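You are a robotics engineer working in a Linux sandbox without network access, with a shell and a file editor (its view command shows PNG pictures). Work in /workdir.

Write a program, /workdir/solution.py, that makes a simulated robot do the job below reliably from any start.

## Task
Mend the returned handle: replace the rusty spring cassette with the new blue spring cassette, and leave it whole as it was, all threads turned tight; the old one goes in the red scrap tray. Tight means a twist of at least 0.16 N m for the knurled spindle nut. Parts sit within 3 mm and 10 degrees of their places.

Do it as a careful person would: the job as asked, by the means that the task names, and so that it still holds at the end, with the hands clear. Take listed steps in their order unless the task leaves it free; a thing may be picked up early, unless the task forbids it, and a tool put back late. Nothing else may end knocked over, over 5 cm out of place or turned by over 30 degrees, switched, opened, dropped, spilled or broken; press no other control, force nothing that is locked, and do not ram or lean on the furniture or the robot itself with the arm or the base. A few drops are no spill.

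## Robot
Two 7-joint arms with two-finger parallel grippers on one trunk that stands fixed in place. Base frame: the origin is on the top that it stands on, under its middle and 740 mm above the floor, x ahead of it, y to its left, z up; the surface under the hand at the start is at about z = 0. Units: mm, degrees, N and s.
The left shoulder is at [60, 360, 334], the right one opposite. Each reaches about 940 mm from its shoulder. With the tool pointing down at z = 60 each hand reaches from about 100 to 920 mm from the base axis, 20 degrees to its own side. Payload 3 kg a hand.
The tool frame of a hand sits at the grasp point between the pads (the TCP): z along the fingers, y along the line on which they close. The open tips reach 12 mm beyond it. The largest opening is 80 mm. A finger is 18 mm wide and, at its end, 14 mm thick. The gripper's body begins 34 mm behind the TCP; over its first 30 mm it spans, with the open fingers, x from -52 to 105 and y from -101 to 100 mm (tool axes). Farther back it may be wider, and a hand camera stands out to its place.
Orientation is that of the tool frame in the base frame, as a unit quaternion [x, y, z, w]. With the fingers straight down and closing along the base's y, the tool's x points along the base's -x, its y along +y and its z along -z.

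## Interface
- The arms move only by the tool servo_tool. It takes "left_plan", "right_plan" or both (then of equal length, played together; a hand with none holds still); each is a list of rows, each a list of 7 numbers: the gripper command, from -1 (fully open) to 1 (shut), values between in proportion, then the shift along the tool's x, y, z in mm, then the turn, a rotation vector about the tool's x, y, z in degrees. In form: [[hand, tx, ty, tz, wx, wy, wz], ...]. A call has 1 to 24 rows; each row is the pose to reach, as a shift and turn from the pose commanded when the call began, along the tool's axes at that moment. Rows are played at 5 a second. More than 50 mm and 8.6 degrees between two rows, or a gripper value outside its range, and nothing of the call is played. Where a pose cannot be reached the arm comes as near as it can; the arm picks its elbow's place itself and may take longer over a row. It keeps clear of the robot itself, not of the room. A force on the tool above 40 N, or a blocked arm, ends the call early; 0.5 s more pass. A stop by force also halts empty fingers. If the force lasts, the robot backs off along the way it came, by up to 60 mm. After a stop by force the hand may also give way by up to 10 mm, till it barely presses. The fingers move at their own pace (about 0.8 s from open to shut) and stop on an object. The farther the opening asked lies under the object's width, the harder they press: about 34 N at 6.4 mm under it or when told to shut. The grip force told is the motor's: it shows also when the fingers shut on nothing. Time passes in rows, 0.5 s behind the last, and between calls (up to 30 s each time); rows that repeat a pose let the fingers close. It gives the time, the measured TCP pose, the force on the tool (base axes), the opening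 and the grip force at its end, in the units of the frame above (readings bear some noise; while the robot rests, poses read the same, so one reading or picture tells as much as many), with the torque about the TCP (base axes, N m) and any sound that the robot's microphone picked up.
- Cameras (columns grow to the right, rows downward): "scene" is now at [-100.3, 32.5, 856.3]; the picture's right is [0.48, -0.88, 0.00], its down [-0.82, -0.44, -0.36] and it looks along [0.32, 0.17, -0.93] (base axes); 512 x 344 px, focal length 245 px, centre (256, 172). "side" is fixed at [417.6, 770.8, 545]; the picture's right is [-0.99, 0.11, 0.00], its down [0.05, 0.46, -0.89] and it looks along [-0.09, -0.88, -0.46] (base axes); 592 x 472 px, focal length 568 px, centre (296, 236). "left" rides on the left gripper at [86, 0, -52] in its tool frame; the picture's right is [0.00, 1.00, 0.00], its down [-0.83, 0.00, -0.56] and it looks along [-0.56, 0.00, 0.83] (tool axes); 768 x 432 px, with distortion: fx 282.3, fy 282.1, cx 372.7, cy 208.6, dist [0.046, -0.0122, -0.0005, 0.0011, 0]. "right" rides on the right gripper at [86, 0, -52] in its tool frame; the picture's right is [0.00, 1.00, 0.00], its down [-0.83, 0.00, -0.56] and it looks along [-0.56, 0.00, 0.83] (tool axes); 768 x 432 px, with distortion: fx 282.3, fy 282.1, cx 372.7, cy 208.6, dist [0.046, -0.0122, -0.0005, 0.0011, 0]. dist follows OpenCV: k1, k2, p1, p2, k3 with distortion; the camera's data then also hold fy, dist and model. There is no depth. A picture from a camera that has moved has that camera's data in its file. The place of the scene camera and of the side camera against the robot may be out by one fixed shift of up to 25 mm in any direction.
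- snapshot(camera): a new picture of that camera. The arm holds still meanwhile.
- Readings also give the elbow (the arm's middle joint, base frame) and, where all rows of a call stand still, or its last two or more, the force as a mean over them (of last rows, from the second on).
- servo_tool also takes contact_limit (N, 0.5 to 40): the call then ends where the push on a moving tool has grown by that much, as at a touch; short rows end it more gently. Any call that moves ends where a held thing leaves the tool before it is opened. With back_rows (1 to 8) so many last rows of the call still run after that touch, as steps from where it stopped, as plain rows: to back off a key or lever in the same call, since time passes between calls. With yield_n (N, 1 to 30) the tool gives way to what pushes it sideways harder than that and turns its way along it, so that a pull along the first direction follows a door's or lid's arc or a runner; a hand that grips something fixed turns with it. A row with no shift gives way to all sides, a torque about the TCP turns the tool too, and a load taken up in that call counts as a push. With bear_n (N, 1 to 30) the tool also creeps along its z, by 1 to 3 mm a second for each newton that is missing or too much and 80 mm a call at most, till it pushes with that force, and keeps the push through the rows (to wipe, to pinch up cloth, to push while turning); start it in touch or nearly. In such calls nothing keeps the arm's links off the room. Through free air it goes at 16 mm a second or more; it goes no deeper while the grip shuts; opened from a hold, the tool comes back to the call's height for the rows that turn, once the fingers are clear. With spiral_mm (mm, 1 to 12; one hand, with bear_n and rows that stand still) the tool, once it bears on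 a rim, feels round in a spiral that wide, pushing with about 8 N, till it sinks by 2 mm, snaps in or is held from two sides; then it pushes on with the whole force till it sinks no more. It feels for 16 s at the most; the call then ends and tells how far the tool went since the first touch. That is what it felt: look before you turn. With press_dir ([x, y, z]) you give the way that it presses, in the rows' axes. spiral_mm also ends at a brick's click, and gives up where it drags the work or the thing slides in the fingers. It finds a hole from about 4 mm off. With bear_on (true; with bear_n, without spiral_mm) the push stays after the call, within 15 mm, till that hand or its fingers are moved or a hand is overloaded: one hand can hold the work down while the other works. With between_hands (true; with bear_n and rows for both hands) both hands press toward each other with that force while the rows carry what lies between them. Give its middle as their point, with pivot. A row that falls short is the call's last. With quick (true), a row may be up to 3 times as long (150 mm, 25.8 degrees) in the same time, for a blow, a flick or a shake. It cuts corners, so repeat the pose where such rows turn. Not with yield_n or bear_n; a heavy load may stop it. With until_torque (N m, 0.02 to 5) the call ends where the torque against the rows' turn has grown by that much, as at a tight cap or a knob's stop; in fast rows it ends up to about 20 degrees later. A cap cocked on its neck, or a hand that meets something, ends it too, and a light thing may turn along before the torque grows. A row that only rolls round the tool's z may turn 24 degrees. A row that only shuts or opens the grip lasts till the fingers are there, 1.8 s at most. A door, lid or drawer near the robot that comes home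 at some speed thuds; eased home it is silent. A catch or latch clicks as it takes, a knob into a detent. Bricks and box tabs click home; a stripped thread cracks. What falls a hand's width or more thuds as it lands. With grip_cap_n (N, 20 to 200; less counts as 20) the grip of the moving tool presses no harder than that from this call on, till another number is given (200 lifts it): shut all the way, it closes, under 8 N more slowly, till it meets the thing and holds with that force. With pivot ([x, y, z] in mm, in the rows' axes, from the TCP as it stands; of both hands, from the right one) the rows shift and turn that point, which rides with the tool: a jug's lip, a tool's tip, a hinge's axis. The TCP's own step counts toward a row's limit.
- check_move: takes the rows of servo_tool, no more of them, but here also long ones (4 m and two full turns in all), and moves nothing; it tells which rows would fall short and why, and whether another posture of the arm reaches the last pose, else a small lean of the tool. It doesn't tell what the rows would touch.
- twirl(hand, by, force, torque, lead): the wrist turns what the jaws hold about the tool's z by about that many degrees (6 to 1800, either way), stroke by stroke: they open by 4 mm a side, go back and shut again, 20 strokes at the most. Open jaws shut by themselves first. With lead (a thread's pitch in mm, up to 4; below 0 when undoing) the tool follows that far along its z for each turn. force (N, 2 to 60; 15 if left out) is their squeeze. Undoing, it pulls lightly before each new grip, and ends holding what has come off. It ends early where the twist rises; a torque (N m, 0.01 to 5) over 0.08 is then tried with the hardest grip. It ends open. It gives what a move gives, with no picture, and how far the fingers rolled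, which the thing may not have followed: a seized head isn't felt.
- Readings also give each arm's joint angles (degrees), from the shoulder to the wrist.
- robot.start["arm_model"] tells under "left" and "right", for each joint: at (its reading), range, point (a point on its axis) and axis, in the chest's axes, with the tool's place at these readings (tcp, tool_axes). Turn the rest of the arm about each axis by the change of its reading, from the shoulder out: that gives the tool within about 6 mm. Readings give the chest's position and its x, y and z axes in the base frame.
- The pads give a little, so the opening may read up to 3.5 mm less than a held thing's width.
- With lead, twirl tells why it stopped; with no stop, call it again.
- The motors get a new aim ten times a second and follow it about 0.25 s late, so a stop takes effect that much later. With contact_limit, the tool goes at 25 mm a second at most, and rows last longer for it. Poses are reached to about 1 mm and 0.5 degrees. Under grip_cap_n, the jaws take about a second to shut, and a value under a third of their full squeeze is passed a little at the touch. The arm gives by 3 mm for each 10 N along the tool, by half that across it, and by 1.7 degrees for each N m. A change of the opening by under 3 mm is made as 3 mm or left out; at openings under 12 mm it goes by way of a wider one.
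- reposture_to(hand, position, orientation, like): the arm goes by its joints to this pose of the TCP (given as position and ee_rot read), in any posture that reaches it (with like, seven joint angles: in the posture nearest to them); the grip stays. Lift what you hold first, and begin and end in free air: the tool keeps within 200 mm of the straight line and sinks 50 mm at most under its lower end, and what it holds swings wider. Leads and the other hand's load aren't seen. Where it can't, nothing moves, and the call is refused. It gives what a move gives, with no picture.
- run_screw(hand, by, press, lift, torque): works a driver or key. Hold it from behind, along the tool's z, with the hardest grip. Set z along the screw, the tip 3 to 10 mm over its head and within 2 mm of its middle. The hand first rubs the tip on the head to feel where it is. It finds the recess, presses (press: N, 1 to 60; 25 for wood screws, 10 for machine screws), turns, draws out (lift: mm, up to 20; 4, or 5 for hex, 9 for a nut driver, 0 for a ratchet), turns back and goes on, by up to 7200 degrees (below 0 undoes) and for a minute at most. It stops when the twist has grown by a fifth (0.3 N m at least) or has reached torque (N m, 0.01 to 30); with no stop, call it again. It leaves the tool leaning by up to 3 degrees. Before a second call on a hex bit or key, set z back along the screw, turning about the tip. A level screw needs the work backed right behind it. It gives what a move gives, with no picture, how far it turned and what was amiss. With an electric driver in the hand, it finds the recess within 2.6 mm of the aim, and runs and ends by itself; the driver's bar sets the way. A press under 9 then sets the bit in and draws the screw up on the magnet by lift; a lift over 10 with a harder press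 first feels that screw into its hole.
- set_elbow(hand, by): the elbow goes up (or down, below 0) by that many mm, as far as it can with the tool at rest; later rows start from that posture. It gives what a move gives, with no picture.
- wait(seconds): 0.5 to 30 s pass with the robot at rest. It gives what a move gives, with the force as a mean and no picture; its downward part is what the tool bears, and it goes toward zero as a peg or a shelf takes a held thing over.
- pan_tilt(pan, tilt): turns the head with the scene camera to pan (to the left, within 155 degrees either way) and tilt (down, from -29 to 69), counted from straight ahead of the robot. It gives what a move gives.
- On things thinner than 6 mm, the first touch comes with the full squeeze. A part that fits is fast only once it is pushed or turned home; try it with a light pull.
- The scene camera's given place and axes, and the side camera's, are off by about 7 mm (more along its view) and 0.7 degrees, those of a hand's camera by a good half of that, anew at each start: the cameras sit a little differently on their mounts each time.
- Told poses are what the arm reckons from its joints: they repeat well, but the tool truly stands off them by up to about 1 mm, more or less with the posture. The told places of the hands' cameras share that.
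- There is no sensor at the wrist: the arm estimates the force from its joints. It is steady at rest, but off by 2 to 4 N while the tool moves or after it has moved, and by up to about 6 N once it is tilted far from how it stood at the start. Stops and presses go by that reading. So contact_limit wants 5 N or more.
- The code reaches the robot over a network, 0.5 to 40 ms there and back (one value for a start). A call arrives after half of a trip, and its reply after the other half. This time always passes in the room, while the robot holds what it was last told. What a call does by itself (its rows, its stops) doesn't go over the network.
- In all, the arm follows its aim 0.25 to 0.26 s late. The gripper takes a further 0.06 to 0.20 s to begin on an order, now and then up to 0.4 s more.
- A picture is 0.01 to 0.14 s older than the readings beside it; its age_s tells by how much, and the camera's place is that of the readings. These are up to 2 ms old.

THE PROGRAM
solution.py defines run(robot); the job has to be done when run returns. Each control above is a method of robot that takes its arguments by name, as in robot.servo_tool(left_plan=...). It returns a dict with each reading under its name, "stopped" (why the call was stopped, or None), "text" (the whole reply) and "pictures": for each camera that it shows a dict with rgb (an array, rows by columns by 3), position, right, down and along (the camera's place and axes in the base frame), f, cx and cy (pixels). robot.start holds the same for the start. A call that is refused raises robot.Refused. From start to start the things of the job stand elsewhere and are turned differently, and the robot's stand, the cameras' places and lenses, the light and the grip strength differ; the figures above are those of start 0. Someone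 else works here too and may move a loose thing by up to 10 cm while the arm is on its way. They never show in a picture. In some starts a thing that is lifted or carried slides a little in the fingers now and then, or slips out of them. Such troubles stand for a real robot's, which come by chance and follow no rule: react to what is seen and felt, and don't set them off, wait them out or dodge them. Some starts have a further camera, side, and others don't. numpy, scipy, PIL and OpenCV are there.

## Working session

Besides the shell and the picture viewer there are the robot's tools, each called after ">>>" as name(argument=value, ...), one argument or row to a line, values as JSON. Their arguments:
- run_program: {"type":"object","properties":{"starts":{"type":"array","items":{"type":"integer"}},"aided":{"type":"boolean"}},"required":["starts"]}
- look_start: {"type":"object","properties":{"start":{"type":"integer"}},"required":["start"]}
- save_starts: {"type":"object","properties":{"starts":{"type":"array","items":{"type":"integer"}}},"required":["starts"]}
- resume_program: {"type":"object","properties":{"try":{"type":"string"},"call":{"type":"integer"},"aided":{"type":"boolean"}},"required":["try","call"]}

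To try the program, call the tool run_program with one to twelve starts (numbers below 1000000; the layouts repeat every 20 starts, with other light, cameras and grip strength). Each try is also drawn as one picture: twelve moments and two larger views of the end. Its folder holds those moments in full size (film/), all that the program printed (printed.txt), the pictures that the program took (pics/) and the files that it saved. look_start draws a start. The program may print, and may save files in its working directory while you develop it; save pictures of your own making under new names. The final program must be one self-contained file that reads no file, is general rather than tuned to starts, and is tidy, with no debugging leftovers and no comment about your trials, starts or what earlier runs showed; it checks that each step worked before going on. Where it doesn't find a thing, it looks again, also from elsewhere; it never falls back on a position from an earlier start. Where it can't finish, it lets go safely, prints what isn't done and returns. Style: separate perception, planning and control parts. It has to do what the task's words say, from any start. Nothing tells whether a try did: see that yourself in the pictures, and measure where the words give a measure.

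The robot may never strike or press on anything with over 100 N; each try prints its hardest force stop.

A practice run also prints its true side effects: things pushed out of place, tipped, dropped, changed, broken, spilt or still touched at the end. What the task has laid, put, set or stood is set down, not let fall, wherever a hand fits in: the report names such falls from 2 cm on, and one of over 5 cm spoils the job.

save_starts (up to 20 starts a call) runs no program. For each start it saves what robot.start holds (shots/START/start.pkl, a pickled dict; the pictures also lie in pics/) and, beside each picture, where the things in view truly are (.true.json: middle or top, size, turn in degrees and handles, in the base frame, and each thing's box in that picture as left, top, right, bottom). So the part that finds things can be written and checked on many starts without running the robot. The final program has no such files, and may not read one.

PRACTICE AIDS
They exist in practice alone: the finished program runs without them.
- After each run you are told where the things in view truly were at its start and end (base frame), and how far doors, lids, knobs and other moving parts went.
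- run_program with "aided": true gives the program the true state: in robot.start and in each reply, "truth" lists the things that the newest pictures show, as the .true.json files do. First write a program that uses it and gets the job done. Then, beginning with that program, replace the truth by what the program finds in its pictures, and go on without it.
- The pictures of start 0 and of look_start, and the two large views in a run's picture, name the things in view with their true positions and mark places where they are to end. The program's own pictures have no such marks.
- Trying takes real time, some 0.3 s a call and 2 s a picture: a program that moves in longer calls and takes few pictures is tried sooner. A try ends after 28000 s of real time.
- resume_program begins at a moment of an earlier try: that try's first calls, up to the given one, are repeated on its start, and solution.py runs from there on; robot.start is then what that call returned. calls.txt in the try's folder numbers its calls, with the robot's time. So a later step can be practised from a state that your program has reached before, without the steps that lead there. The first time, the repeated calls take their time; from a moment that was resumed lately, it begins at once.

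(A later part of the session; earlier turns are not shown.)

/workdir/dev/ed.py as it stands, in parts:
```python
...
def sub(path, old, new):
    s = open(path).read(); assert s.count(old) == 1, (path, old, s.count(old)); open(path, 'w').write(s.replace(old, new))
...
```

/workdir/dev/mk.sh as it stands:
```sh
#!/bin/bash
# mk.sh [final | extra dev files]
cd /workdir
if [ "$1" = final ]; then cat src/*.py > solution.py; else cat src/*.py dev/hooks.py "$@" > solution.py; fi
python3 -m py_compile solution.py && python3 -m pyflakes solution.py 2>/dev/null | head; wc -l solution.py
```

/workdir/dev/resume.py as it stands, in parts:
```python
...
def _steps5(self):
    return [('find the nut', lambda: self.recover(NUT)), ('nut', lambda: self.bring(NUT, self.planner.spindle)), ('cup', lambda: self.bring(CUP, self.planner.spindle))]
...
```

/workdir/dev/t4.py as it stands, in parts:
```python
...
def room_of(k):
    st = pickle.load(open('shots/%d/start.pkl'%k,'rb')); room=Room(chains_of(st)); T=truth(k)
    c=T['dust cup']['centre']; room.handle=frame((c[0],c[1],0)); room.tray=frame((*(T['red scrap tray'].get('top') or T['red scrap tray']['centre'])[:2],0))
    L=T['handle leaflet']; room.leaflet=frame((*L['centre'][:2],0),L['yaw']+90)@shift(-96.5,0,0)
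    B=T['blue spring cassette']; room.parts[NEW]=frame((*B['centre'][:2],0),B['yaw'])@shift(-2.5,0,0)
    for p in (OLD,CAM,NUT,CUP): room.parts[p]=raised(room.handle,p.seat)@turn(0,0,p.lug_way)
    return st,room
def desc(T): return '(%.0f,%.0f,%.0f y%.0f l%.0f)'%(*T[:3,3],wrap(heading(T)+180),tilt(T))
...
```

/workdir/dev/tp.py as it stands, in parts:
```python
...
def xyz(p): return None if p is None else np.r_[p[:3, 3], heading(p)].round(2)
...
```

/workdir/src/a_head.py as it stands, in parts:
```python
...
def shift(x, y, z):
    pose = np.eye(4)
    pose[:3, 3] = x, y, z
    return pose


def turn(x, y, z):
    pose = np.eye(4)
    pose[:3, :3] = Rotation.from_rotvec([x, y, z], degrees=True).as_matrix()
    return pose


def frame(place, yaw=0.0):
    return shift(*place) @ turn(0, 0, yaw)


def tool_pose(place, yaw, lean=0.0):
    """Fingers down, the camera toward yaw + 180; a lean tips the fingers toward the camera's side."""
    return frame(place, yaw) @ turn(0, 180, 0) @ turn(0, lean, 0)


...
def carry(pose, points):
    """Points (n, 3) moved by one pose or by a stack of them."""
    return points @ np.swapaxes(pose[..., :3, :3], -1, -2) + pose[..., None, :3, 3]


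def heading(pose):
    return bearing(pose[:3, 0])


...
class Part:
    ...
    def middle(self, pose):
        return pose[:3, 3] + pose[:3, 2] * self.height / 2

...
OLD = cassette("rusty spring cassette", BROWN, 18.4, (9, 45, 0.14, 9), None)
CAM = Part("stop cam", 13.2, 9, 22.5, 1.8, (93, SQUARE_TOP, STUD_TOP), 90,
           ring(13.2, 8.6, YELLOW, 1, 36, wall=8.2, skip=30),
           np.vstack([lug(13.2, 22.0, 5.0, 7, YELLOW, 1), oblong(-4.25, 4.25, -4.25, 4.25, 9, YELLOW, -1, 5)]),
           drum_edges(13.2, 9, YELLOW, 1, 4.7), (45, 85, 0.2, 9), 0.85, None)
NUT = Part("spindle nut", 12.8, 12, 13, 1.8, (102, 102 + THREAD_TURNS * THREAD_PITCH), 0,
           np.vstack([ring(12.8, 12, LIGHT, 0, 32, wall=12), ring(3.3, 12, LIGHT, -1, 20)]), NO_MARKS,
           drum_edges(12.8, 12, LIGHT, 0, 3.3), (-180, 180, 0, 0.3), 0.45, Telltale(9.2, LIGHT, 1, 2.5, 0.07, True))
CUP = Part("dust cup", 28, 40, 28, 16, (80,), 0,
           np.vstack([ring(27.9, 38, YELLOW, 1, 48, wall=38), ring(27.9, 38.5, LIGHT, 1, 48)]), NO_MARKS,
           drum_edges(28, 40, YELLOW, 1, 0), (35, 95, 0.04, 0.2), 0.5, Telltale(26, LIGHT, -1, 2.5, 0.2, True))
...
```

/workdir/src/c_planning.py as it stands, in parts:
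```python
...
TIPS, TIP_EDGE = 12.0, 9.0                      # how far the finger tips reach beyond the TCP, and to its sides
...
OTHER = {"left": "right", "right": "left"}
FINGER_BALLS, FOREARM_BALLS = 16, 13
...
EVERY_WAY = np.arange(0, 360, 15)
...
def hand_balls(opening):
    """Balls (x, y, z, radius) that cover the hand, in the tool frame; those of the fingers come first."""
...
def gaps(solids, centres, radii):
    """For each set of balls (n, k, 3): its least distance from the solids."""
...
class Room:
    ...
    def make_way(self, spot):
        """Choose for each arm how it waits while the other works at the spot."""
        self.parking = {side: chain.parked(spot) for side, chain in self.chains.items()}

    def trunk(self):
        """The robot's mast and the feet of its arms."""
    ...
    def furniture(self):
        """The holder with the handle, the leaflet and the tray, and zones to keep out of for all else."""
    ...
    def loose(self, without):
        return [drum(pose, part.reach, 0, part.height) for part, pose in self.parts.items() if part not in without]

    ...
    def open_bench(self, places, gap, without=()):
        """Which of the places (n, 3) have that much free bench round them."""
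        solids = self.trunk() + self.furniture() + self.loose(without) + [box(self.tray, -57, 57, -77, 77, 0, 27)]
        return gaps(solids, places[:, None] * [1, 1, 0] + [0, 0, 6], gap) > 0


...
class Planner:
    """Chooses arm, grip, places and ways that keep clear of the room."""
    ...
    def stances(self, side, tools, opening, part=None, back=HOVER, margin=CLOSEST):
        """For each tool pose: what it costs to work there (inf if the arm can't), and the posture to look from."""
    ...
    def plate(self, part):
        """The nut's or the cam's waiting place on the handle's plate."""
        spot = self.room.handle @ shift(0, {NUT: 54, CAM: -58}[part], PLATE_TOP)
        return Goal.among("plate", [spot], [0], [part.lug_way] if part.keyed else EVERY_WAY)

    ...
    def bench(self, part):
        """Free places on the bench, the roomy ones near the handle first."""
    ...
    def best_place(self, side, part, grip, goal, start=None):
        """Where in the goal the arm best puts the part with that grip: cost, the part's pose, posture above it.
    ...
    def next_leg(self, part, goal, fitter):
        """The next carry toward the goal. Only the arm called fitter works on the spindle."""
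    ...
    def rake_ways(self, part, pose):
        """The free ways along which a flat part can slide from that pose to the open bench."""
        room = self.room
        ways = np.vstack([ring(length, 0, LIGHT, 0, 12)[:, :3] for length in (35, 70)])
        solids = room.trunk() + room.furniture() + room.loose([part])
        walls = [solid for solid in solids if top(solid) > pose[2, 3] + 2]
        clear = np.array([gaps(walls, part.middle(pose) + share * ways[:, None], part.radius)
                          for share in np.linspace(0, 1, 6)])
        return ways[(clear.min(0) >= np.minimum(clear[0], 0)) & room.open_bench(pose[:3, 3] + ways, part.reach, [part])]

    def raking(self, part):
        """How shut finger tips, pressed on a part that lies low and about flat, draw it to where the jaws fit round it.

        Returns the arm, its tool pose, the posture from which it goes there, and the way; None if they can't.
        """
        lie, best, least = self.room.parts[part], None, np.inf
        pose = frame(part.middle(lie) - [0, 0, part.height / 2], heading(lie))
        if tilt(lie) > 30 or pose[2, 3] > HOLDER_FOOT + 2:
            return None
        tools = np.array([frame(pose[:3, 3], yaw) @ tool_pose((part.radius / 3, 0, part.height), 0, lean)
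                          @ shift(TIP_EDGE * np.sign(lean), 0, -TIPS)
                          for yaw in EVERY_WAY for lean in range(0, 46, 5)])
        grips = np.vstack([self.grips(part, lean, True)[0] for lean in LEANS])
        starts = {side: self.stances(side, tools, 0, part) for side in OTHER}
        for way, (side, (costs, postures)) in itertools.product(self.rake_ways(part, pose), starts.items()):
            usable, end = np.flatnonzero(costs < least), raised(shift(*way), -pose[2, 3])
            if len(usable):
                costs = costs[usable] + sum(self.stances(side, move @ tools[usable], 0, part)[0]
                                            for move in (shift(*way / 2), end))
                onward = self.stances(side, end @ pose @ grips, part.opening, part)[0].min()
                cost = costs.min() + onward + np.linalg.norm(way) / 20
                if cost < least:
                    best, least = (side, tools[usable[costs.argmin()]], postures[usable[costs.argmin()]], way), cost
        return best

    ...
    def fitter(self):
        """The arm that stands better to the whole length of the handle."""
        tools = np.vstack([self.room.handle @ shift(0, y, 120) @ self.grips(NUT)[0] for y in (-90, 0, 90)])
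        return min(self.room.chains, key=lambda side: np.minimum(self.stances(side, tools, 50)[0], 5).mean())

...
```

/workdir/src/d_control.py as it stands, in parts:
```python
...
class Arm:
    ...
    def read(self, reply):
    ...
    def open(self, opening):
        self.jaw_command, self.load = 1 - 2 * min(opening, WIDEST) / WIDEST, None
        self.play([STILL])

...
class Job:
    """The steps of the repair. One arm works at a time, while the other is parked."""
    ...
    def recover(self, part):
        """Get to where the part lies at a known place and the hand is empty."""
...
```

```bash
cd /workdir && for d in runs/052_*; do echo "== $d"; grep -E "^LANDED|Trying again|Stopped|righting|Traceback|leg rusty spr None" $d/printed.txt | cut -c1-190; done; grep -n -m1 "stops so far" runs/052_start2/printed.txt | cut -c1-250
```

```text
== runs/052_start10
The dev drop: with this grip the arm does not reach its place Trying again.
LANDED (array([-12., 159.,  13.]), 'tilt', 156) found (array([-10., 158.,  16.]), 27) leaflet [205. -60.] #181
  leg rusty spr ('right', '(190.6 140.4 27.1 y-90.6 t30.0)', 'aside 0', 'righting, to tilt 2', 'cost 7.2') 8.2s
LANDED [] found (array([ 50., 189.,   6.]), 0) leaflet [205. -60.] #351
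LANDED (array([-52., 194.,   7.]), 'tilt', 180) found (array([-49., 193.,   6.]), 0) leaflet [205. -60.] #405
== runs/052_start15
LANDED (array([-40., 170.,  12.]), 'tilt', 14) found (array([-39., 171.,  12.]), 18) leaflet [111. -44.] #84
  leg rusty spr ('right', '(210.2 203.1 17.8 y-95.5 t15.0)', 'aside 0', 'righting, to tilt 2', 'cost 8.8') 7.6s
LANDED (array([ 15., 165.,  12.]), 'tilt', 161) found (array([ 13., 165.,  12.]), 19) leaflet [111. -44.] #224
  leg rusty spr ('right', '(262.3 198.1 20.1 y87.6 t35.0)', 'aside 0', 'righting, to tilt 1', 'cost 7.5') 8.4s
LANDED (array([ -4., 159.,  13.]), 'tilt', 155) found (array([ -2., 158.,  14.]), 23) leaflet [111. -44.] #304
  leg rusty spr ('right', '(247.2 191.1 25.2 y-85.0 t30.0)', 'aside 0', 'righting, to tilt 2', 'cost 8.9') 8.3s
LANDED (array([ 20., 168.,  12.]), 'tilt', 164) found (array([ 22., 169.,  11.]), 0) leaflet [111. -44.] #378
== runs/052_start17
The dev drop: with this grip the arm does not reach its place Trying again.
LANDED (array([ 47., 185.,   7.]), 'tilt', 180) found (array([ 45., 188.,   6.]), 0) leaflet [155.   7.] #186
LANDED (array([  2., 157.,  14.]), 'tilt', 157) found (array([  4., 160.,  13.]), 21) leaflet [155.   7.] #232
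  leg rusty spr ('right', '(253.5 142.6 24.1 y93.1 t30.0)', 'aside 0', 'righting, to tilt 5', 'cost 10.1') 8.2s
The rusty spring cassette: it has slipped out of the fingers. Trying again.
LANDED (array([ 31., 165.,  12.]), 'tilt', 162) found (array([ 34., 165.,  12.]), 16) leaflet [155.   7.] #289
  leg rusty spr ('right', '(282.4 147.7 23.1 y105.2 t30.0)', 'aside 0', 'righting, to tilt 1', 'cost 9.9') 7.6s
== runs/052_start2
The dev drop: with this grip the arm does not reach its place Trying again.
LANDED (array([ 37., 167.,  12.]), 'tilt', 16) found (array([ 34., 168.,  12.]), 18) leaflet [ 96. -62.] #179
  leg rusty spr ('right', '(284.3 149.8 23.5 y-80.1 t20.0)', 'aside 0', 'righting, to tilt 2', 'cost 9.1') 7.7s
LANDED (array([ 19., 148.,  17.]), 'tilt', 0) found (array([ 20., 146.,  14.]), 0) leaflet [ 96. -62.] #245
LANDED [] found (array([ 61., 176.,  19.]), 90) leaflet [ 96. -62.] #326
  leg rusty spr ('right', '(311.3 156.8 24.5 y-95.3 t15.0)', 'aside 0', 'righting, to tilt 35', 'cost 6.6') 10.7s
== runs/052_start5
LANDED (array([-11., 185.,   7.]), 'tilt', 0) found (array([-14., 186.,   6.]), 0) leaflet [113.  50.] #94
LANDED (array([ 38., 170.,  12.]), 'tilt', 15) found (array([ 36., 171.,  12.]), 16) leaflet [113.  50.] #138
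  leg rusty spr ('right', '(286.4 252.3 23.3 y-82.9 t15.0)', 'aside 0', 'righting, to tilt 1', 'cost 9.5') 7.1s
The rusty spring cassette: it has slipped out of the fingers. Trying again.
LANDED (array([ 40., 169.,   7.]), 'tilt', 180) found (array([ 41., 171.,   6.]), 0) leaflet [113.  50.] #218
LANDED (array([ 88., 186.,   7.]), 'tilt', 180) found (array([ 89., 184.,   6.]), 0) leaflet [113.  50.] #266
== runs/052_start6
LANDED (array([ 17., 167.,  12.]), 'tilt', 16) found (array([ 16., 169.,  12.]), 17) leaflet [103.   8.] #108
  leg rusty spr None 6.6s
  leg rusty spr None 6.2s
  leg rusty spr None 6.3s
Stopped: no arm can carry the rusty spring cassette to its place. Not done: drop 0; drop 1; drop 2; drop 3.
103:   #81 305s l servo9 contac=10 (251.2 -20.9 96.2 y-89.7 t0.2) f[1,-1,2] op57.8/0 stops so far: 1, the hardest at 40 N | row9 the force on the tool passed its limit at 40 N (the readings are from after the stop) 
```

```bash
cd /workdir && sed -n 85,135p runs/052_start2/printed.txt | sed 's/stops so far: 1, the hardest at 40 N//' | cut -c1-230
```

```text
   #67 284s l servo2  (251.1 -20.6 147.0 y-89.7 t0.2) f[1,-1,1] op45.6/0  
   #68 286s l servo9 contac=10 (250.9 -20.3 106.6 y-89.7 t0.2) f[1,0,2] op45.6/0  
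   #69 288s l servo3 grip_c=40 (250.9 -20.3 106.7 y-89.7 t0.2) f[1,0,2] op25.9/32  
   #70 289s l servo6  (250.4 -20.1 138.5 y-89.7 t0.2) f[2,0,0] op25.9/31 T-0.18  
   #71 290s l repos  (250.6 -78.0 136.5 y-89.7 t0.2) q[63,8,4,142,-1,30,-23] f[1,1,0] op25.9/31  dq 4
   #72 294s l servo16 contac=6 (251.4 -78.2 93.5 y-89.7 t0.2) f[0,0,2] op25.9/31 row16 TOUCH 
   #73 295s l servo1  (251.4 -78.1 93.4 y-89.7 t0.2) f[0,0,2] op46.7/0  
   #74 296s l servo3  (250.3 -77.7 168.3 y-89.7 t0.2) f[1,0,-2] op46.7/0 T-0.16  
   #75 297s l servo1  (252.0 -78.5 168.1 y-89.7 t0.2) f[1,0,0] op46.7/0  
   #76 look left 
  find stop cam 12 (250.5 -78.2 80.0 y90.2 t0.0) share 0.84 TRUE [251.0, -74.0, 85.0] y-90.0 t0
Done: take off the stop cam
  leg rusty spr ('left', '(250.4 -20.2 95.5 y-89.8 t0.0)', 'aside 0', 'direct', 'cost 2.8') 1.8s
   #77 300s l servo3  (250.9 -20.7 170.9 y-89.7 t0.3) f[2,0,0] op46.7/0  
   #78 look left 
  spindle rusty spr (250.4 -20.2 80.0 y-90.1 t0.0) dz 0.0 share 0.74 TRUE [250.0, -23.0, 87.0] y-90.0 t0
   #79 302s l servo1  (250.9 -20.8 170.7 y-89.7 t0.2) f[2,0,0] op57.8/0  
   #80 303s l servo2  (251.2 -20.8 136.1 y-89.7 t0.2) f[1,0,1] op57.8/0  
   #81 305s l servo9 contac=10 (251.2 -20.9 96.2 y-89.7 t0.2) f[1,-1,2] op57.8/0  | row9 the force on the tool passed its limit at 40 N (the readings are from after the stop) 
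   #82 307s l servo3 grip_c=40 (251.0 -20.9 96.2 y-89.7 t0.2) f[-1,-1,2] op36.7/31  
   #83 309s l servo8  (250.8 -20.6 142.7 y-89.7 t0.2) f[1,0,-2] op36.7/31 T-0.13  
The dev drop: with this grip the arm does not reach its place Trying again.
   #84 310s l servo1  (250.8 -20.7 142.6 y-89.7 t0.2) f[1,0,-1] op36.7/31  
   #85 314s l repos  (141.3 -80.0 150.4 y-0.3 t0.1) q[69,2,10,148,0,30,80] f[1,-1,1] op36.7/31  dq 10
   #86 315s l repos  (140.7 -79.8 61.9 y0.1 t0.2) q[79,17,0,147,-1,16,80] f[1,0,1] op36.7/31  dq 1
   #87 319s l servo17 contac=6 (140.7 -80.2 15.9 y0.1 t0.2) f[2,-1,2] op36.7/31  | row17 TOUCH 
   #88 320s l servo1  (140.6 -80.2 15.8 y0.1 t0.2) f[2,0,1] op57.8/0  
   #89 321s l servo4  (140.8 -79.8 90.7 y0.1 t0.2) f[0,0,-1] op57.8/0 T-0.19  
   #90 322s l servo1  (140.9 -79.8 91.1 y0.1 t0.2) f[0,0,0] op57.8/0 T-0.18  
   #91 324s l repos  (182.4 -79.8 199.6 y-0.3 t33.8) q[61,5,3,134,34,62,42] f[1,0,0] op57.8/0 T-0.14  dq 4
   #92 look left 
   #93 325s l repos  (103.2 -69.8 199.9 y-15.2 t10.1) q[78,-6,4,146,14,44,56] f[2,0,-1] op57.8/0  dq 1
   #94 look left 
  spindle rusty spr (250.4 -20.2 80.0 y129.0 t0.0) dz 0.0 share 0.22 TRUE [143.0, -79.0, 7.0] y0.0 t0
  spindle rusty spr (250.4 -20.2 80.0 y-166.4 t0.0) dz 0.0 share 0.28 TRUE [143.0, -79.0, 7.0] y0.0 t0
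  fallen rusty spr 2 0.83 (141 -80 7) t0 b0 | 0.83 (141 -80 7) t0 b0 | 0.22 (153 -83 19) t90 b76 TRUE [143.0, -79.0, 7.0] y0.0 t0
   #95 328s l repos  (182.9 -80.5 115.4 y0.3 t34.1) q[55,16,10,134,37,52,37] f[2,1,2] op57.8/0  dq 1
   #96 look left 
   #97 330s l repos  (137.3 -65.0 122.7 y-75.4 t5.0) q[77,6,3,147,0,32,4] f[1,-1,-1] op57.8/0 T-0.13  dq 3
   #98 look left 
   #99 333s l repos  (156.9 -80.1 122.4 y-180.0 t5.0) q[73,7,4,148,-13,25,-91] f[1,1,1] op57.8/0  dq 8
   #100 look left 
  find rusty spr 12 (139.3 -79.9 0.0 y-0.0 t0.0) share 0.90 TRUE [143.0, -79.0, 7.0] y0.0 t0
  find rusty spr 12 (139.0 -80.0 0.0 y-0.6 t0.0) share 0.62 TRUE [143.0, -79.0, 7.0] y0.0 t0
  find rusty spr 12 (139.4 -80.1 0.0 y2.3 t0.0) share 0.68 TRUE [143.0, -79.0, 7.0] y0.0 t0
  INSPECT rusty spr 3 0.87 (139 -80 7) t0 b0 | 0.87 (139 -80 7) t0 b0 TRUE [143.0, -79.0, 7.0] y0.0 t0
  find rusty spr 3 (139.3 -79.9 0.0 y-0.0 t0.0) share 0.90 TRUE [143.0, -79.0, 7.0] y0.0 t0
  find rusty spr 3 (139.0 -80.0 0.0 y-0.7 t0.0) share 0.65 TRUE [143.0, -79.0, 7.0] y0.0 t0
  find rusty spr 3 (139.4 -80.1 0.0 y2.3 t0.0) share 0.68 TRUE [143.0, -79.0, 7.0] y0.0 t0
  leg rusty spr ('left', '(140.9 -79.9 16.9 y-0.0 t10.0)', 'aside 0', 'relay', 'cost 10.0') 17.9s
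   #101 355s l repos  (157.4 -80.5 149.8 y-179.9 t5.0) q[73,2,5,148,-10,29,-93] f[1,-1,1] op57.8/0  dq 0
```

```bash
cd /workdir && grep -l "passed its limit" runs/0[3-5]*/printed.txt | head -20; grep -h "passed its limit" runs/04[0-9]*/printed.txt runs/05*/printed.txt | cut -c1-140 | head -20; ls runs/052_start2/film; sed -n 78,83p runs/052_start2/calls.txt | cut -c1-250
```

```text
runs/031_start4/printed.txt
runs/031_start6/printed.txt
runs/034_start36/printed.txt
runs/035_start46/printed.txt
runs/039_start102/printed.txt
runs/039_start112/printed.txt
runs/039_start117/printed.txt
runs/040_start4/printed.txt
runs/043_start123/printed.txt
runs/047_start147/printed.txt
runs/047_start148/printed.txt
runs/049_start167/printed.txt
runs/052_start2/printed.txt
   #54 272s l servo1  (300.0 34.8 92.3 y-80.0 t0.6) f[1,1,0] op36.8/0 stops so far: 1, the hardest at 40 N | row1 the force on the tool pass
   #157 441s l servo2 bear_n=6 spiral=4 (300.3 -70.7 124.0 y-90.8 t0.5) f[0,-1,-1] op24.3/44 the left: [-0.4, -0.2, 1.5] | stops so far: 1, 
   #155 492s l servo9 contac=10 (269.7 29.9 104.4 y120.0 t0.1) f[1,0,-2] op45.6/0 stops so far: 1, the hardest at 40 N | row8 the force on t
   #84 341s l servo1  (250.0 -17.7 92.7 y-88.2 t0.5) f[0,2,0] op45.6/0 stops so far: 1, the hardest at 40 N | row1 the force on the tool pas
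   #136 530s l twirl by=720 force=15 lead=1 (300.8 -19.5 115.4 y-112.2 t0.5) q[17,10,38,147,-14,26,-45] f[1,0,3] op24.8/19 stops so far: 1, 
   #81 305s l servo9 contac=10 (251.2 -20.9 96.2 y-89.7 t0.2) f[1,-1,2] op57.8/0 stops so far: 1, the hardest at 40 N | row9 the force on th
00_0s.png
01_24s.png
02_42s.png
03_67s.png
04_85s.png
05_280s.png
06_330s.png
07_417s.png
08_499s.png
09_618s.png
10_723s.png
11_863s.png
78 300.4 s snapshot
79 301.7 s servo_tool
80 302.6 s servo_tool
81 305.2 s servo_tool
82 306.7 s servo_tool
83 308.8 s servo_tool
```

View /workdir/runs/052_start2/film.png

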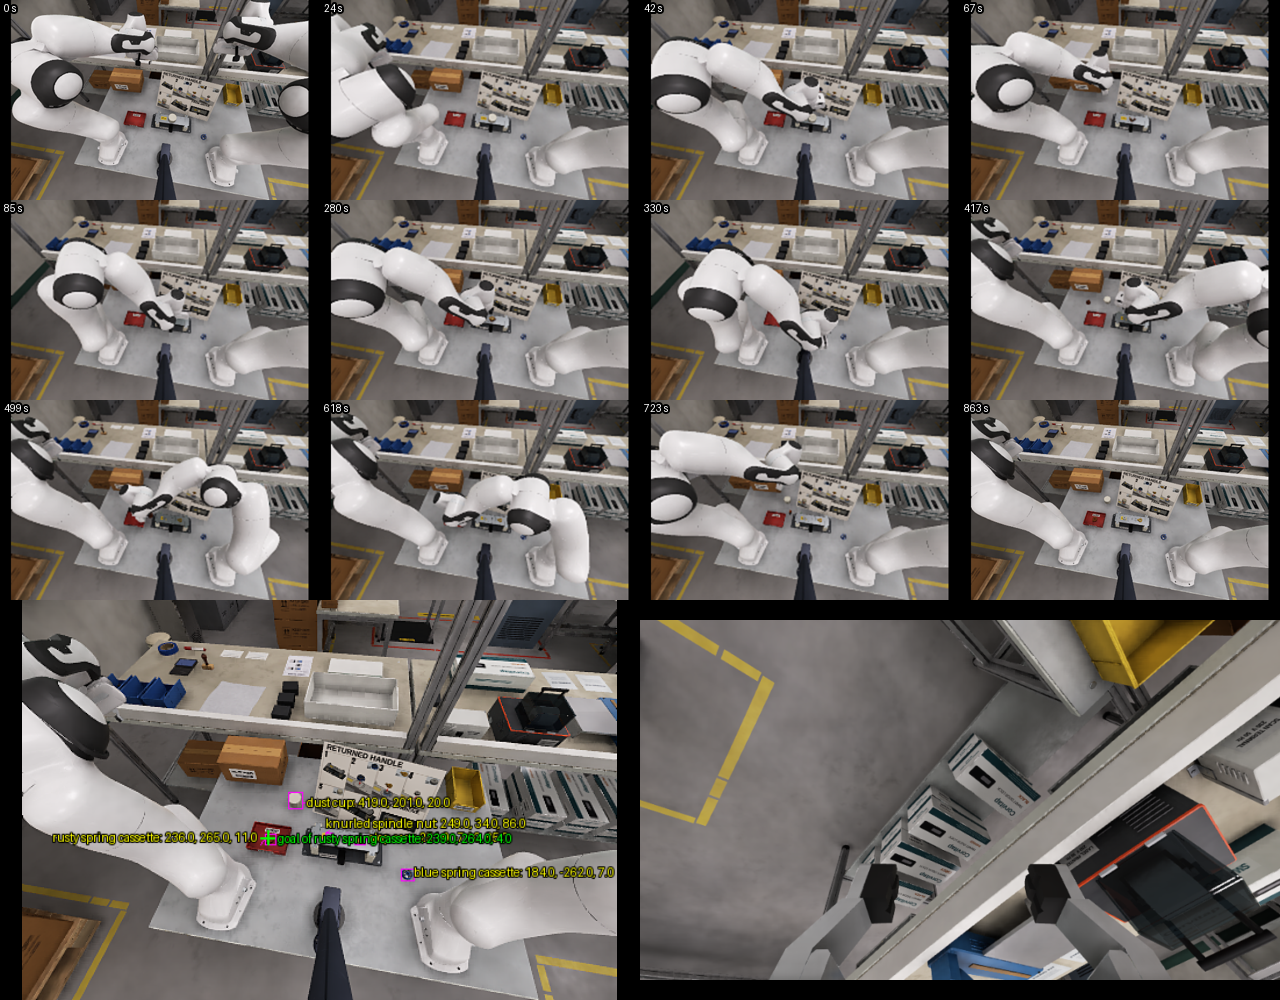

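```bash
cd /workdir && cat > dev/t64.py <<'EOF'
import sys; sys.path.insert(0,'/workdir/dev')
exec(open('/workdir/dev/t4.py').read().split("if __name__")[0])
part=OLD
for k,mid,t in ((6,(16,169,12),17),(16,(22,169,10),12),(6,(25,143,14.5),0)):
    st,room=room_of(k); P=Planner(room); fit=P.fitter()
    for p in (CUP,NUT,CAM):
        g=P.bench(CUP) if p is CUP else P.plate(p)
        if p is CUP: leg=P.next_leg(p,g,fit); room.parts[p]=P.best_place(leg.side,p,leg.grip,leg.goal)[1]
        else: room.parts[p]=g.places[0]
    lie=room.parts[part]=room.handle@frame(mid,96)@turn(0,t,0)@shift(0,0,-6.5); room.make_way(lie[:3,3])
    print('==',k,part.middle(lie).round(),'leaflet',xyz(room.leaflet),'handle',xyz(room.handle))
    pose = frame(part.middle(lie) - [0, 0, part.height / 2], heading(lie))
    print('ways',P.rake_ways(part,pose).round())
    names=['trunk']*len(room.trunk())+['foot','holder','knob','stud','cl1','cl1t','cl2','cl2t','z1','z2','z3','board','stand','tr1','tr2','tr3','tr4']+['loose']*9
    sol=room.trunk()+room.furniture()+room.loose([part])
    f,b=np.split(hand_balls(0),[FINGER_BALLS])
    for off in (1/3,-1/3,2/3,-2/3):
      res=[]
      for yaw in EVERY_WAY:
        for lean in range(-30,61,5):
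            T=frame(pose[:3,3],yaw)@tool_pose((part.radius*off,0,part.height),0,lean)@shift(TIP_EDGE*np.sign(lean),0,-TIPS)
            g=np.array([min(gaps([s],carry((T@shift(0,0,-d))[None],b[:,:3]),b[:,3])[0] for d in (0,25,50,75)) for s in sol])
            fl=(carry(T,b[:,:3])[...,2]-b[:,3]).min()
            if min(g.min(),fl)>0:
                res.append((yaw,lean,round(min(g.min(),fl)),names[g.argmin()],[round(min(99,P.stances(s,T[None],0,part)[0][0])) for s in OTHER]))
      print(off,len(res),[r for r in res if min(r[4])<99] or res[:12])
EOF
OMP_NUM_THREADS=1 timeout 550 python3 dev/t64.py
```

```text
== 6 [316. 149.  12.] leaflet [407.69  -7.1    0.     9.  ] handle [300. -20.   0.   0.]
ways []
0.3333333333333333 22 [(np.int64(45), 20, 5, 'cl2', [6, 5]), (np.int64(105), 45, 4, 'board', [99, 7]), (np.int64(120), 20, 4, 'holder', [99, 6]), (np.int64(120), 25, 9, 'holder', [99, 2]), (np.int64(120), 30, 13, 'tr3', [99, 0]), (np.int64(120), 35, 9, 'tr3', [99, 2]), (np.int64(120), 40, 7, 'tr3', [99, 3])]
-0.3333333333333333 17 [(np.int64(45), 30, 4, 'cl2', [6, 6]), (np.int64(60), 20, 4, 'board', [9, 6]), (np.int64(120), 35, 5, 'tr3', [99, 5])]
0.6666666666666666 24 [(np.int64(30), 30, 4, 'board', [6, 6]), (np.int64(45), 15, 5, 'cl2t', [8, 5]), (np.int64(105), 30, 4, 'board', [99, 6]), (np.int64(105), 35, 5, 'board', [99, 5]), (np.int64(105), 40, 5, 'board', [99, 6]), (np.int64(120), 20, 8, 'cl2t', [99, 2]), (np.int64(120), 25, 13, 'board', [99, 1]), (np.int64(120), 30, 15, 'board', [99, 1]), (np.int64(120), 35, 13, 'tr3', [99, 2]), (np.int64(120), 40, 12, 'tr3', [99, 3]), (np.int64(135), 35, 5, 'cl2', [99, 5])]
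-0.6666666666666666 24 [(np.int64(60), 25, 3, 'board', [9, 7]), (np.int64(285), -30, 4, 'board', [99, 8]), (np.int64(285), -10, 3, 'board', [99, 10])]
== 16 [322. 249.  10.] leaflet [398.44  84.57   0.     8.  ] handle [300.  80.   0.   0.]
ways []
0.3333333333333333 4 [(np.int64(120), 30, 2, 'board', [99, 99]), (np.int64(120), 35, 6, 'board', [99, 99]), (np.int64(120), 40, 6, 'tr3', [99, 99]), (np.int64(120), 45, 0, 'trunk', [99, 99])]
-0.3333333333333333 1 [(np.int64(300), -30, 2, 'board', [99, 99])]
0.6666666666666666 6 [(np.int64(105), 55, 3, 'board', [99, 99]), (np.int64(120), 25, 3, 'board', [99, 99]), (np.int64(120), 30, 6, 'board', [99, 99]), (np.int64(120), 35, 11, 'board', [99, 99]), (np.int64(120), 40, 11, 'trunk', [99, 99]), (np.int64(135), 35, 1, 'cl2', [99, 99])]
-0.6666666666666666 2 [(np.int64(300), -30, 6, 'tr1', [99, 99]), (np.int64(300), -25, 3, 'board', [99, 99])]
== 6 [325. 123.  14.] leaflet [407.69  -7.1    0.     9.  ] handle [300. -20.   0.   0.]
ways [[  0.  35.   0.]
 [-61.  35.   0.]]
0.3333333333333333 0 []
-0.3333333333333333 0 []
0.6666666666666666 2 [(np.int64(30), 30, 1, 'board', [99, 99]), (np.int64(120), 40, 2, 'tr3', [99, 99])]
-0.6666666666666666 0 []
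```

```bash
cd /workdir && cat dev/resume.py; echo ------; diff dev/resume.py dev/r1.py; cat dev/ed.py
```

```text
# ---- dev: go on from a moment of an earlier try with the nut lost ----
import pickle as _pk, re as _re, glob as _gl, json as _js
_RUN = '@RUN@'
def _load(f):
    d = _js.load(open(f[:-4] + '.json')); d['rgb'] = cv2.imread(f)[:, :, ::-1].copy(); return d
_init3 = Job.__init__
def _init4(self, robot):
    st = _pk.load(open('/workdir/shots/%d/start.pkl' % (int(_RUN.split('start')[1]) % 20), 'rb'))
    print('has model', 'arm_model' in robot.start)
    for k in ('arm_model', 'chest position', 'chest axes'): robot.start.setdefault(k, st[k])
    _init3(self, robot)
    log = open('/workdir/runs/%s/printed.txt' % _RUN).read(); room = self.room
    c = [c for c in _pk.load(open('/workdir/runs/%s/cases.pkl' % _RUN, 'rb')) if 'nut' in c['part']][-1]
    room.handle, room.tray, room.leaflet = c['handle'], c['tray'], c['leaflet']
    room.parts = {p: c['parts'][p.name] for p in (NEW, OLD, CAM, CUP) if p.name in c['parts']}
    self.fitter = self.planner.fitter(); self.arm = self.arms[self.fitter]; self.surveying = False
    self.arm.calibrated, self.arm.mount_error = True, np.array(_re.search(r'calibrate \d \[(.*?)\]', log).group(1).split(), float)
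    pics = sorted((f for f in _gl.glob('/workdir/runs/%s/pics/*.png' % _RUN) if '/000_' not in f), key=lambda f: int(f.split('/')[-1].split('_')[0]))
    for line in log.split('calibrate')[0].splitlines():
        m = _re.search(r' q(\[.*?\])', line)
        if m: q = np.array(eval(m.group(1)), float)
        m = _re.search(r'look (left|right)', line)
        if m:
            v = View(_load(pics.pop(0)), np.zeros(6)); chain = room.chains[m.group(1)]
            self.first_views.append((m.group(1), q, v))
Job.__init__ = _init4
def _steps5(self):
    return [('find the nut', lambda: self.recover(NUT)), ('nut', lambda: self.bring(NUT, self.planner.spindle)), ('cup', lambda: self.bring(CUP, self.planner.spindle))]
Job.steps = _steps5
------
5c5
< _RUN = '@RUN@'
---
> _RUN = '047_start147'
30c30,31
<     return [('find the nut', lambda: self.recover(NUT)), ('nut', lambda: self.bring(NUT, self.planner.spindle)), ('cup', lambda: self.bring(CUP, self.planner.spindle))]
---
>     return [('find the nut', lambda: self.recover(NUT))] + _steps6(self)[2:]
> _steps6 = Job.steps
P, C, B, H = 'src/c_planning.py', 'src/d_control.py', 'src/b_perception.py', 'src/a_head.py'
def sub(path, old, new):
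    s = open(path).read(); assert s.count(old) == 1, (path, old, s.count(old)); open(path, 'w').write(s.replace(old, new))
def between(path, start, end, new):
    s = open(path).read(); assert s.count(start) == 1, (start, s.count(start)); a = s.index(start); b = s.index(end, a); open(path, 'w').write(s[:a] + new + s[b:])
```

```bash
cd /workdir && python3 - <<'EOF'
exec(open('dev/ed.py').read())
sub(P, "for length in (35, 70)])", "for length in (35, 70, 105)])")
sub(P, """                          for share in np.linspace(0, 1, 6)])
        return ways[(clear.min(0) >= np.minimum(clear[0], 0)) & room.open_bench(pose[:3, 3] + ways, part.reach, [part])]""",
"""                          for share in np.linspace(0, 1, 8)])
        free = clear.min(0) > np.minimum(clear[0], 0) - 1.5
        return ways[free & room.open_bench(pose[:3, 3] + ways, part.reach, [part])]""")
sub(P, """        tools = np.array([frame(pose[:3, 3], yaw) @ tool_pose((part.radius / 3, 0, part.height), 0, lean)
                          @ shift(TIP_EDGE * np.sign(lean), 0, -TIPS)
                          for yaw in EVERY_WAY for lean in range(0, 46, 5)])""",
"""        tools = np.array([frame(pose[:3, 3], yaw) @ tool_pose((share * part.radius, 0, part.height), 0, lean)
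                          @ shift(TIP_EDGE * np.sign(lean), 0, -TIPS)
                          for yaw in EVERY_WAY for lean in range(0, 46, 5) for share in (0.3, 0.6)])""")
EOF
export OMP_NUM_THREADS=1 && (timeout 570 python3 dev/t61.py 11 40 old gap > /tmp/a.txt 2>&1 & timeout 570 python3 dev/t61.py 13 40 old gap > /tmp/b.txt 2>&1; wait); cat /tmp/a.txt; echo; cat /tmp/b.txt
```

```text
6 rim [ -4. 179.  19.] 90 NONE gap 108 5s
1 lean [-30. 154.  12.] 19 rake gap 144 23s
6 flat [ 25. 143.  14.] 0 NONE gap 108 45s
16 lean [ 22. 169.  10.] 12 NONE gap 98 17s
3 rim [ 19. 180.  19.] 90 NONE gap 91 5s
[('flat', 'NONE', 1), ('flat', 'grip', 20), ('lean', 'NONE', 1), ('lean', 'grip', 11), ('lean', 'rake', 1), ('rim', 'NONE', 2), ('rim', 'grip', 4)]

6 rim [ 37. 174.  19.] 90 NONE gap 108 5s
16 lean [  2. 159.  11.] 16 NONE gap 98 19s
[('flat', 'grip', 12), ('lean', 'NONE', 1), ('lean', 'grip', 16), ('rim', 'NONE', 1), ('rim', 'grip', 10)]
```

```bash
cd /workdir && cat > dev/t65.py <<'EOF'
import sys; sys.path.insert(0,'/workdir/dev')
exec(open('/workdir/dev/t4.py').read().split("if __name__")[0])
part=OLD
for k,mid,t in ((6,(16,169,12),17),(6,(39,168,10.3),12),(14,(-44,166,10.6),13),(5,(-44,149,14.5),0),(16,(2,159,11),16)):
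    st,room=room_of(k); P=Planner(room); fit=P.fitter()
    for p in (CUP,NUT,CAM):
        g=P.bench(CUP) if p is CUP else P.plate(p)
        if p is CUP: leg=P.next_leg(p,g,fit); room.parts[p]=P.best_place(leg.side,p,leg.grip,leg.goal)[1]
        else: room.parts[p]=g.places[0]
    lie=room.parts[part]=room.handle@frame(mid,96)@turn(0,t,0)@shift(0,0,-6.5); room.make_way(lie[:3,3])
    t0=time.time(); r=P.raking(part); pose = frame(part.middle(lie) - [0, 0, part.height / 2], heading(lie))
    print('==',k,mid, 'cup', room.parts[CUP][:2,3].round(), r and (r[0],desc(r[1]),r[3].round()), '%.0fs'%(time.time()-t0), P.rake_ways(part,pose).round()[:,:2].tolist())
EOF
OMP_NUM_THREADS=1 timeout 550 python3 dev/t65.py
```

```text
== 6 (16, 169, 12) cup [ 140. -160.] ('right', '(315,151,33 y120 l25)', array([-105.,    0.,    0.])) 2s [[-105.0, 0.0]]
== 6 (39, 168, 10.3) cup [ 140. -160.] None 1s []
== 14 (-44, 166, 10.6) cup [100. 160.] None 1s [[-35.0, 0.0], [-61.0, 35.0]]
== 5 (-44, 149, 14.5) cup [100. 160.] None 2s [[-61.0, 35.0], [-70.0, 0.0], [-61.0, -35.0], [-105.0, 0.0]]
== 16 (2, 159, 11) cup [140. 160.] None 2s [[30.0, 17.0], [-30.0, 17.0], [-105.0, 0.0]]
```

```bash
cd /workdir && python3 - <<'EOF'
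exec(open('dev/ed.py').read())
sub(P, "for length in (35, 70, 105)])", "for length in (35, 70, 105, 140)])")
EOF
sed -i 's/    t0=time.time(); r=P.raking(part)/    cup=room.parts.pop(CUP); r2=P.raking(part); l2=P.next_leg(part,P.tray(OLD),fit); room.parts[CUP]=cup; print("without cup",r2 and (r2[0],desc(r2[1]),r2[3].round()), l2 and l2.cost)\n&/' dev/t65.py; OMP_NUM_THREADS=1 timeout 550 python3 dev/t65.py
```

```text
without cup ('right', '(315,151,33 y120 l25)', array([-105.,    0.,    0.])) None
== 6 (16, 169, 12) cup [ 140. -160.] ('right', '(315,151,33 y120 l25)', array([-105.,    0.,    0.])) 2s [[-105.0, 0.0], [-140.0, 0.0]]
without cup None None
== 6 (39, 168, 10.3) cup [ 140. -160.] None 1s [[-140.0, 0.0]]
without cup ('right', '(206,197,31 y105 l20)', array([140.,   0.,   0.])) None
== 14 (-44, 166, 10.6) cup [100. 160.] ('right', '(206,197,31 y105 l20)', array([140.,   0.,   0.])) 2s [[-35.0, 0.0], [-61.0, 35.0], [140.0, 0.0]]
without cup None None
== 5 (-44, 149, 14.5) cup [100. 160.] None 2s [[-61.0, 35.0], [-70.0, 0.0], [-61.0, -35.0], [-105.0, 0.0], [-140.0, 0.0]]
without cup None None
== 16 (2, 159, 11) cup [140. 160.] None 2s [[30.0, 17.0], [-30.0, 17.0], [-105.0, 0.0], [-140.0, 0.0]]
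```

```bash
cd /workdir && sed -e "s/@RUN@/052_start6/" -e "s/if 'nut' in c\['part'\]/if 'rusty' in c['part']/" -e "s/for p in (NEW, OLD, CAM, CUP)/for p in (NEW, NUT, CAM, CUP)/" dev/resume.py | python3 -c "
import sys
s=sys.stdin.read()
a=s.index('def _steps5')
s=s[:a]+'''def _steps5(self):
    self.room.parts[OLD] = self.room.handle @ shift(10, 160, 0)
    return [('find it', lambda: self.recover(OLD))] + _steps6(self)[4:]
_steps6 = Job.steps
Job.steps = _steps5
'''
open('dev/r2.py','w').write(s)"; dev/mk.sh dev/r2.py; grep -nE "#(9[0-9]|10[0-9]) " runs/052_start6/printed.txt | cut -c1-150
```

```text
2172 solution.py
115:   #90 334s r repos  (266.7 18.2 191.9 y165.1 t30.0) q[73,-5,-4,149,-48,43,-59] f[0,0,1] op80.1/0 T0.24  dq 3
116:   #91 look right {'rust': ([317.0, 147.0, 12.0], -73.0, 16)}
117:   #92 337s r repos  (271.1 15.5 182.0 y60.2 t14.5) q[66,-4,-2,148,-24,39,22] f[0,2,0] op80.1/0 T0.14  dq 0
118:   #93 340s r repos  (287.0 22.2 181.0 y-44.9 t0.3) q[60,-3,0,148,0,35,104] f[0,1,1] op80.1/0  dq 0
119:   #94 look right {'rust': ([317.0, 147.0, 12.0], -73.0, 16)}
120:   #95 343s r repos  (291.0 -5.2 181.6 y60.0 t0.1) q[61,-6,-4,151,0,35,-3] f[0,1,-1] op80.1/0  dq 4
121:   #96 look right {'rust': ([317.0, 147.0, 12.0], -73.0, 16)}
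122:   #97 347s r repos  (316.7 5.3 181.4 y165.2 t0.1) q[62,-2,-7,147,-1,35,-110] f[0,1,-1] op80.1/0 T0.13  dq 7
123:   #98 look right {'rust': ([317.0, 147.0, 12.0], -73.0, 16)}
124:   #99 350s r repos  (304.2 26.4 181.4 y-104.8 t0.2) q[63,-1,-6,145,0,36,-197] f[0,-1,0] op80.1/0  dq 5
125:   #100 look right {'rust': ([317.0, 147.0, 12.0], -73.0, 16)}
127:   #101 352s r repos  (306.9 80.7 153.4 y-136.0 t19.4) q[74,9,-11,139,-35,29,-129] f[1,1,1] op80.1/0  dq 3
128:   #102 354s r repos  (276.4 138.2 121.9 y-165.1 t34.1) q[87,18,-19,133,-69,23,-61] f[1,-1,1] op80.1/0 T0.28  dq 5
129:   #103 look right {'rust': ([317.0, 147.0, 12.0], -73.0, 16)}
130:   #104 356s r repos  (313.7 143.3 125.8 y-173.5 t22.5) q[76,20,-10,128,-38,28,-86] f[-1,1,0] op80.1/0  dq 0
131:   #105 358s r repos  (333.0 148.9 128.9 y179.8 t5.0) q[60,22,2,123,-9,33,-110] f[0,0,1] op80.1/0  dq 4
132:   #106 look right {'rust': ([317.0, 147.0, 12.0], -73.0, 16)}
133:   #107 361s r repos  (308.7 135.4 128.9 y59.9 t4.9) q[63,21,0,123,0,42,3] f[1,2,0] op80.1/0  dq 0
134:   #108 look right {'rust': ([317.0, 147.0, 12.0], -73.0, 16)}
144:   #109 384s r servo1  (308.9 135.4 128.9 y60.0 t4.9) f[2,2,-1] op80.1/0  
```

>>> resume_program(
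  try="052_start6",
  call=108,
  aided=true,
)

```text
start 6: the program ran to its end; ended at 843 s after 176 calls; force stops 0; side effects: none; picture: runs/053_start6/film.png
truly, at the start (base frame, mm): blue spring cassette middle [212.0, 18.0, 7.0], turned -126.0 degrees; dust cup middle [300.0, -20.0, 100.0], turned -90.0 degrees; red scrap tray top [290.0, 260.0, 4.0], turned -90.0 degrees; handle leaflet middle [503.0, 8.0, 133.0], turned -81.0 degrees; returns carton middle [620.0, 410.0, 65.0], turned -88.0 degrees; red scrap tray middle [290.0, 260.0, 13.0], turned -90.0 degrees; open lock box middle [1000.0, 20.0, 155.0], turned 90.0 degrees
truly, at the end (base frame, mm): blue spring cassette middle [300.0, -23.0, 87.0], turned -90.0 degrees; dust cup middle [300.0, -20.0, 100.0], turned -105.0 degrees; rusty spring cassette middle [287.0, 257.0, 11.0], turned -150.0 degrees; red scrap tray top [290.0, 260.0, 4.0], turned -90.0 degrees; test bin middle [620.0, -500.0, 38.0], turned -93.0 degrees
831s l servo10 bear_n=30 (300.8 -20.4 107.5 y164.6 t0.3) f[-4,11,29] op55.9/38 heard: snap 
   #168 833s l servo1  (300.8 -20.3 107.5 y164.6 t0.3) f[-2,-1,0] op76.0/0  
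   #169 834s l servo4  (298.8 -20.4 171.7 y164.6 t0.2) f[0,1,-1] op76.0/0 T-0.19  
   #170 835s l servo1  (301.3 -20.0 182.0 y164.6 t0.5) f[-1,0,-1] op76.0/0 T-0.18  
   #171 look left 
  spindle dust cup (299.7 -20.1 80.0 y-0.4 t0.0) dz 0.0 share 0.75 TRUE [300.0, -20.0, 100.0] y-105.0 t0
Done: press on the dust cup
   #172 836s l servo1  (301.2 -20.2 181.8 y164.6 t0.5) f[-1,0,-1] op76.0/0 T-0.17  
   #173 837s l repos  (301.3 -20.7 329.8 y164.6 t0.6) q[55,-17,2,137,1,59,-138] f[-1,-1,-1] op76.0/0  dq 0
   #174 839s l repos  (508.9 177.2 354.7 y-114.4 t7.7) q[49,-14,-28,130,1,61,-93] f[-2,-1,-1] op76.0/0  dq 2
   #175 841s l repos  (563.7 485.7 356.1 y-31.8 t10.5) q[43,-11,-57,122,1,63,-47] f[-2,-1,0] op76.0/0  dq 2
   #176 843s l repos  (412.0 786.2 355.4 y50.2 t10.1) q[40,-10,-90,115,0,65,0] f[0,0,0] op76.0/0  dq 0
............................................................................................................................................................................................................................................................................................................................................................................................................................................................................................................................................................................................................................................................................................................................................................................................................................................................................................................................................................................................................................................................................................................................................................................................................................................................................................................................................................................................................................................................................................................................................................
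```

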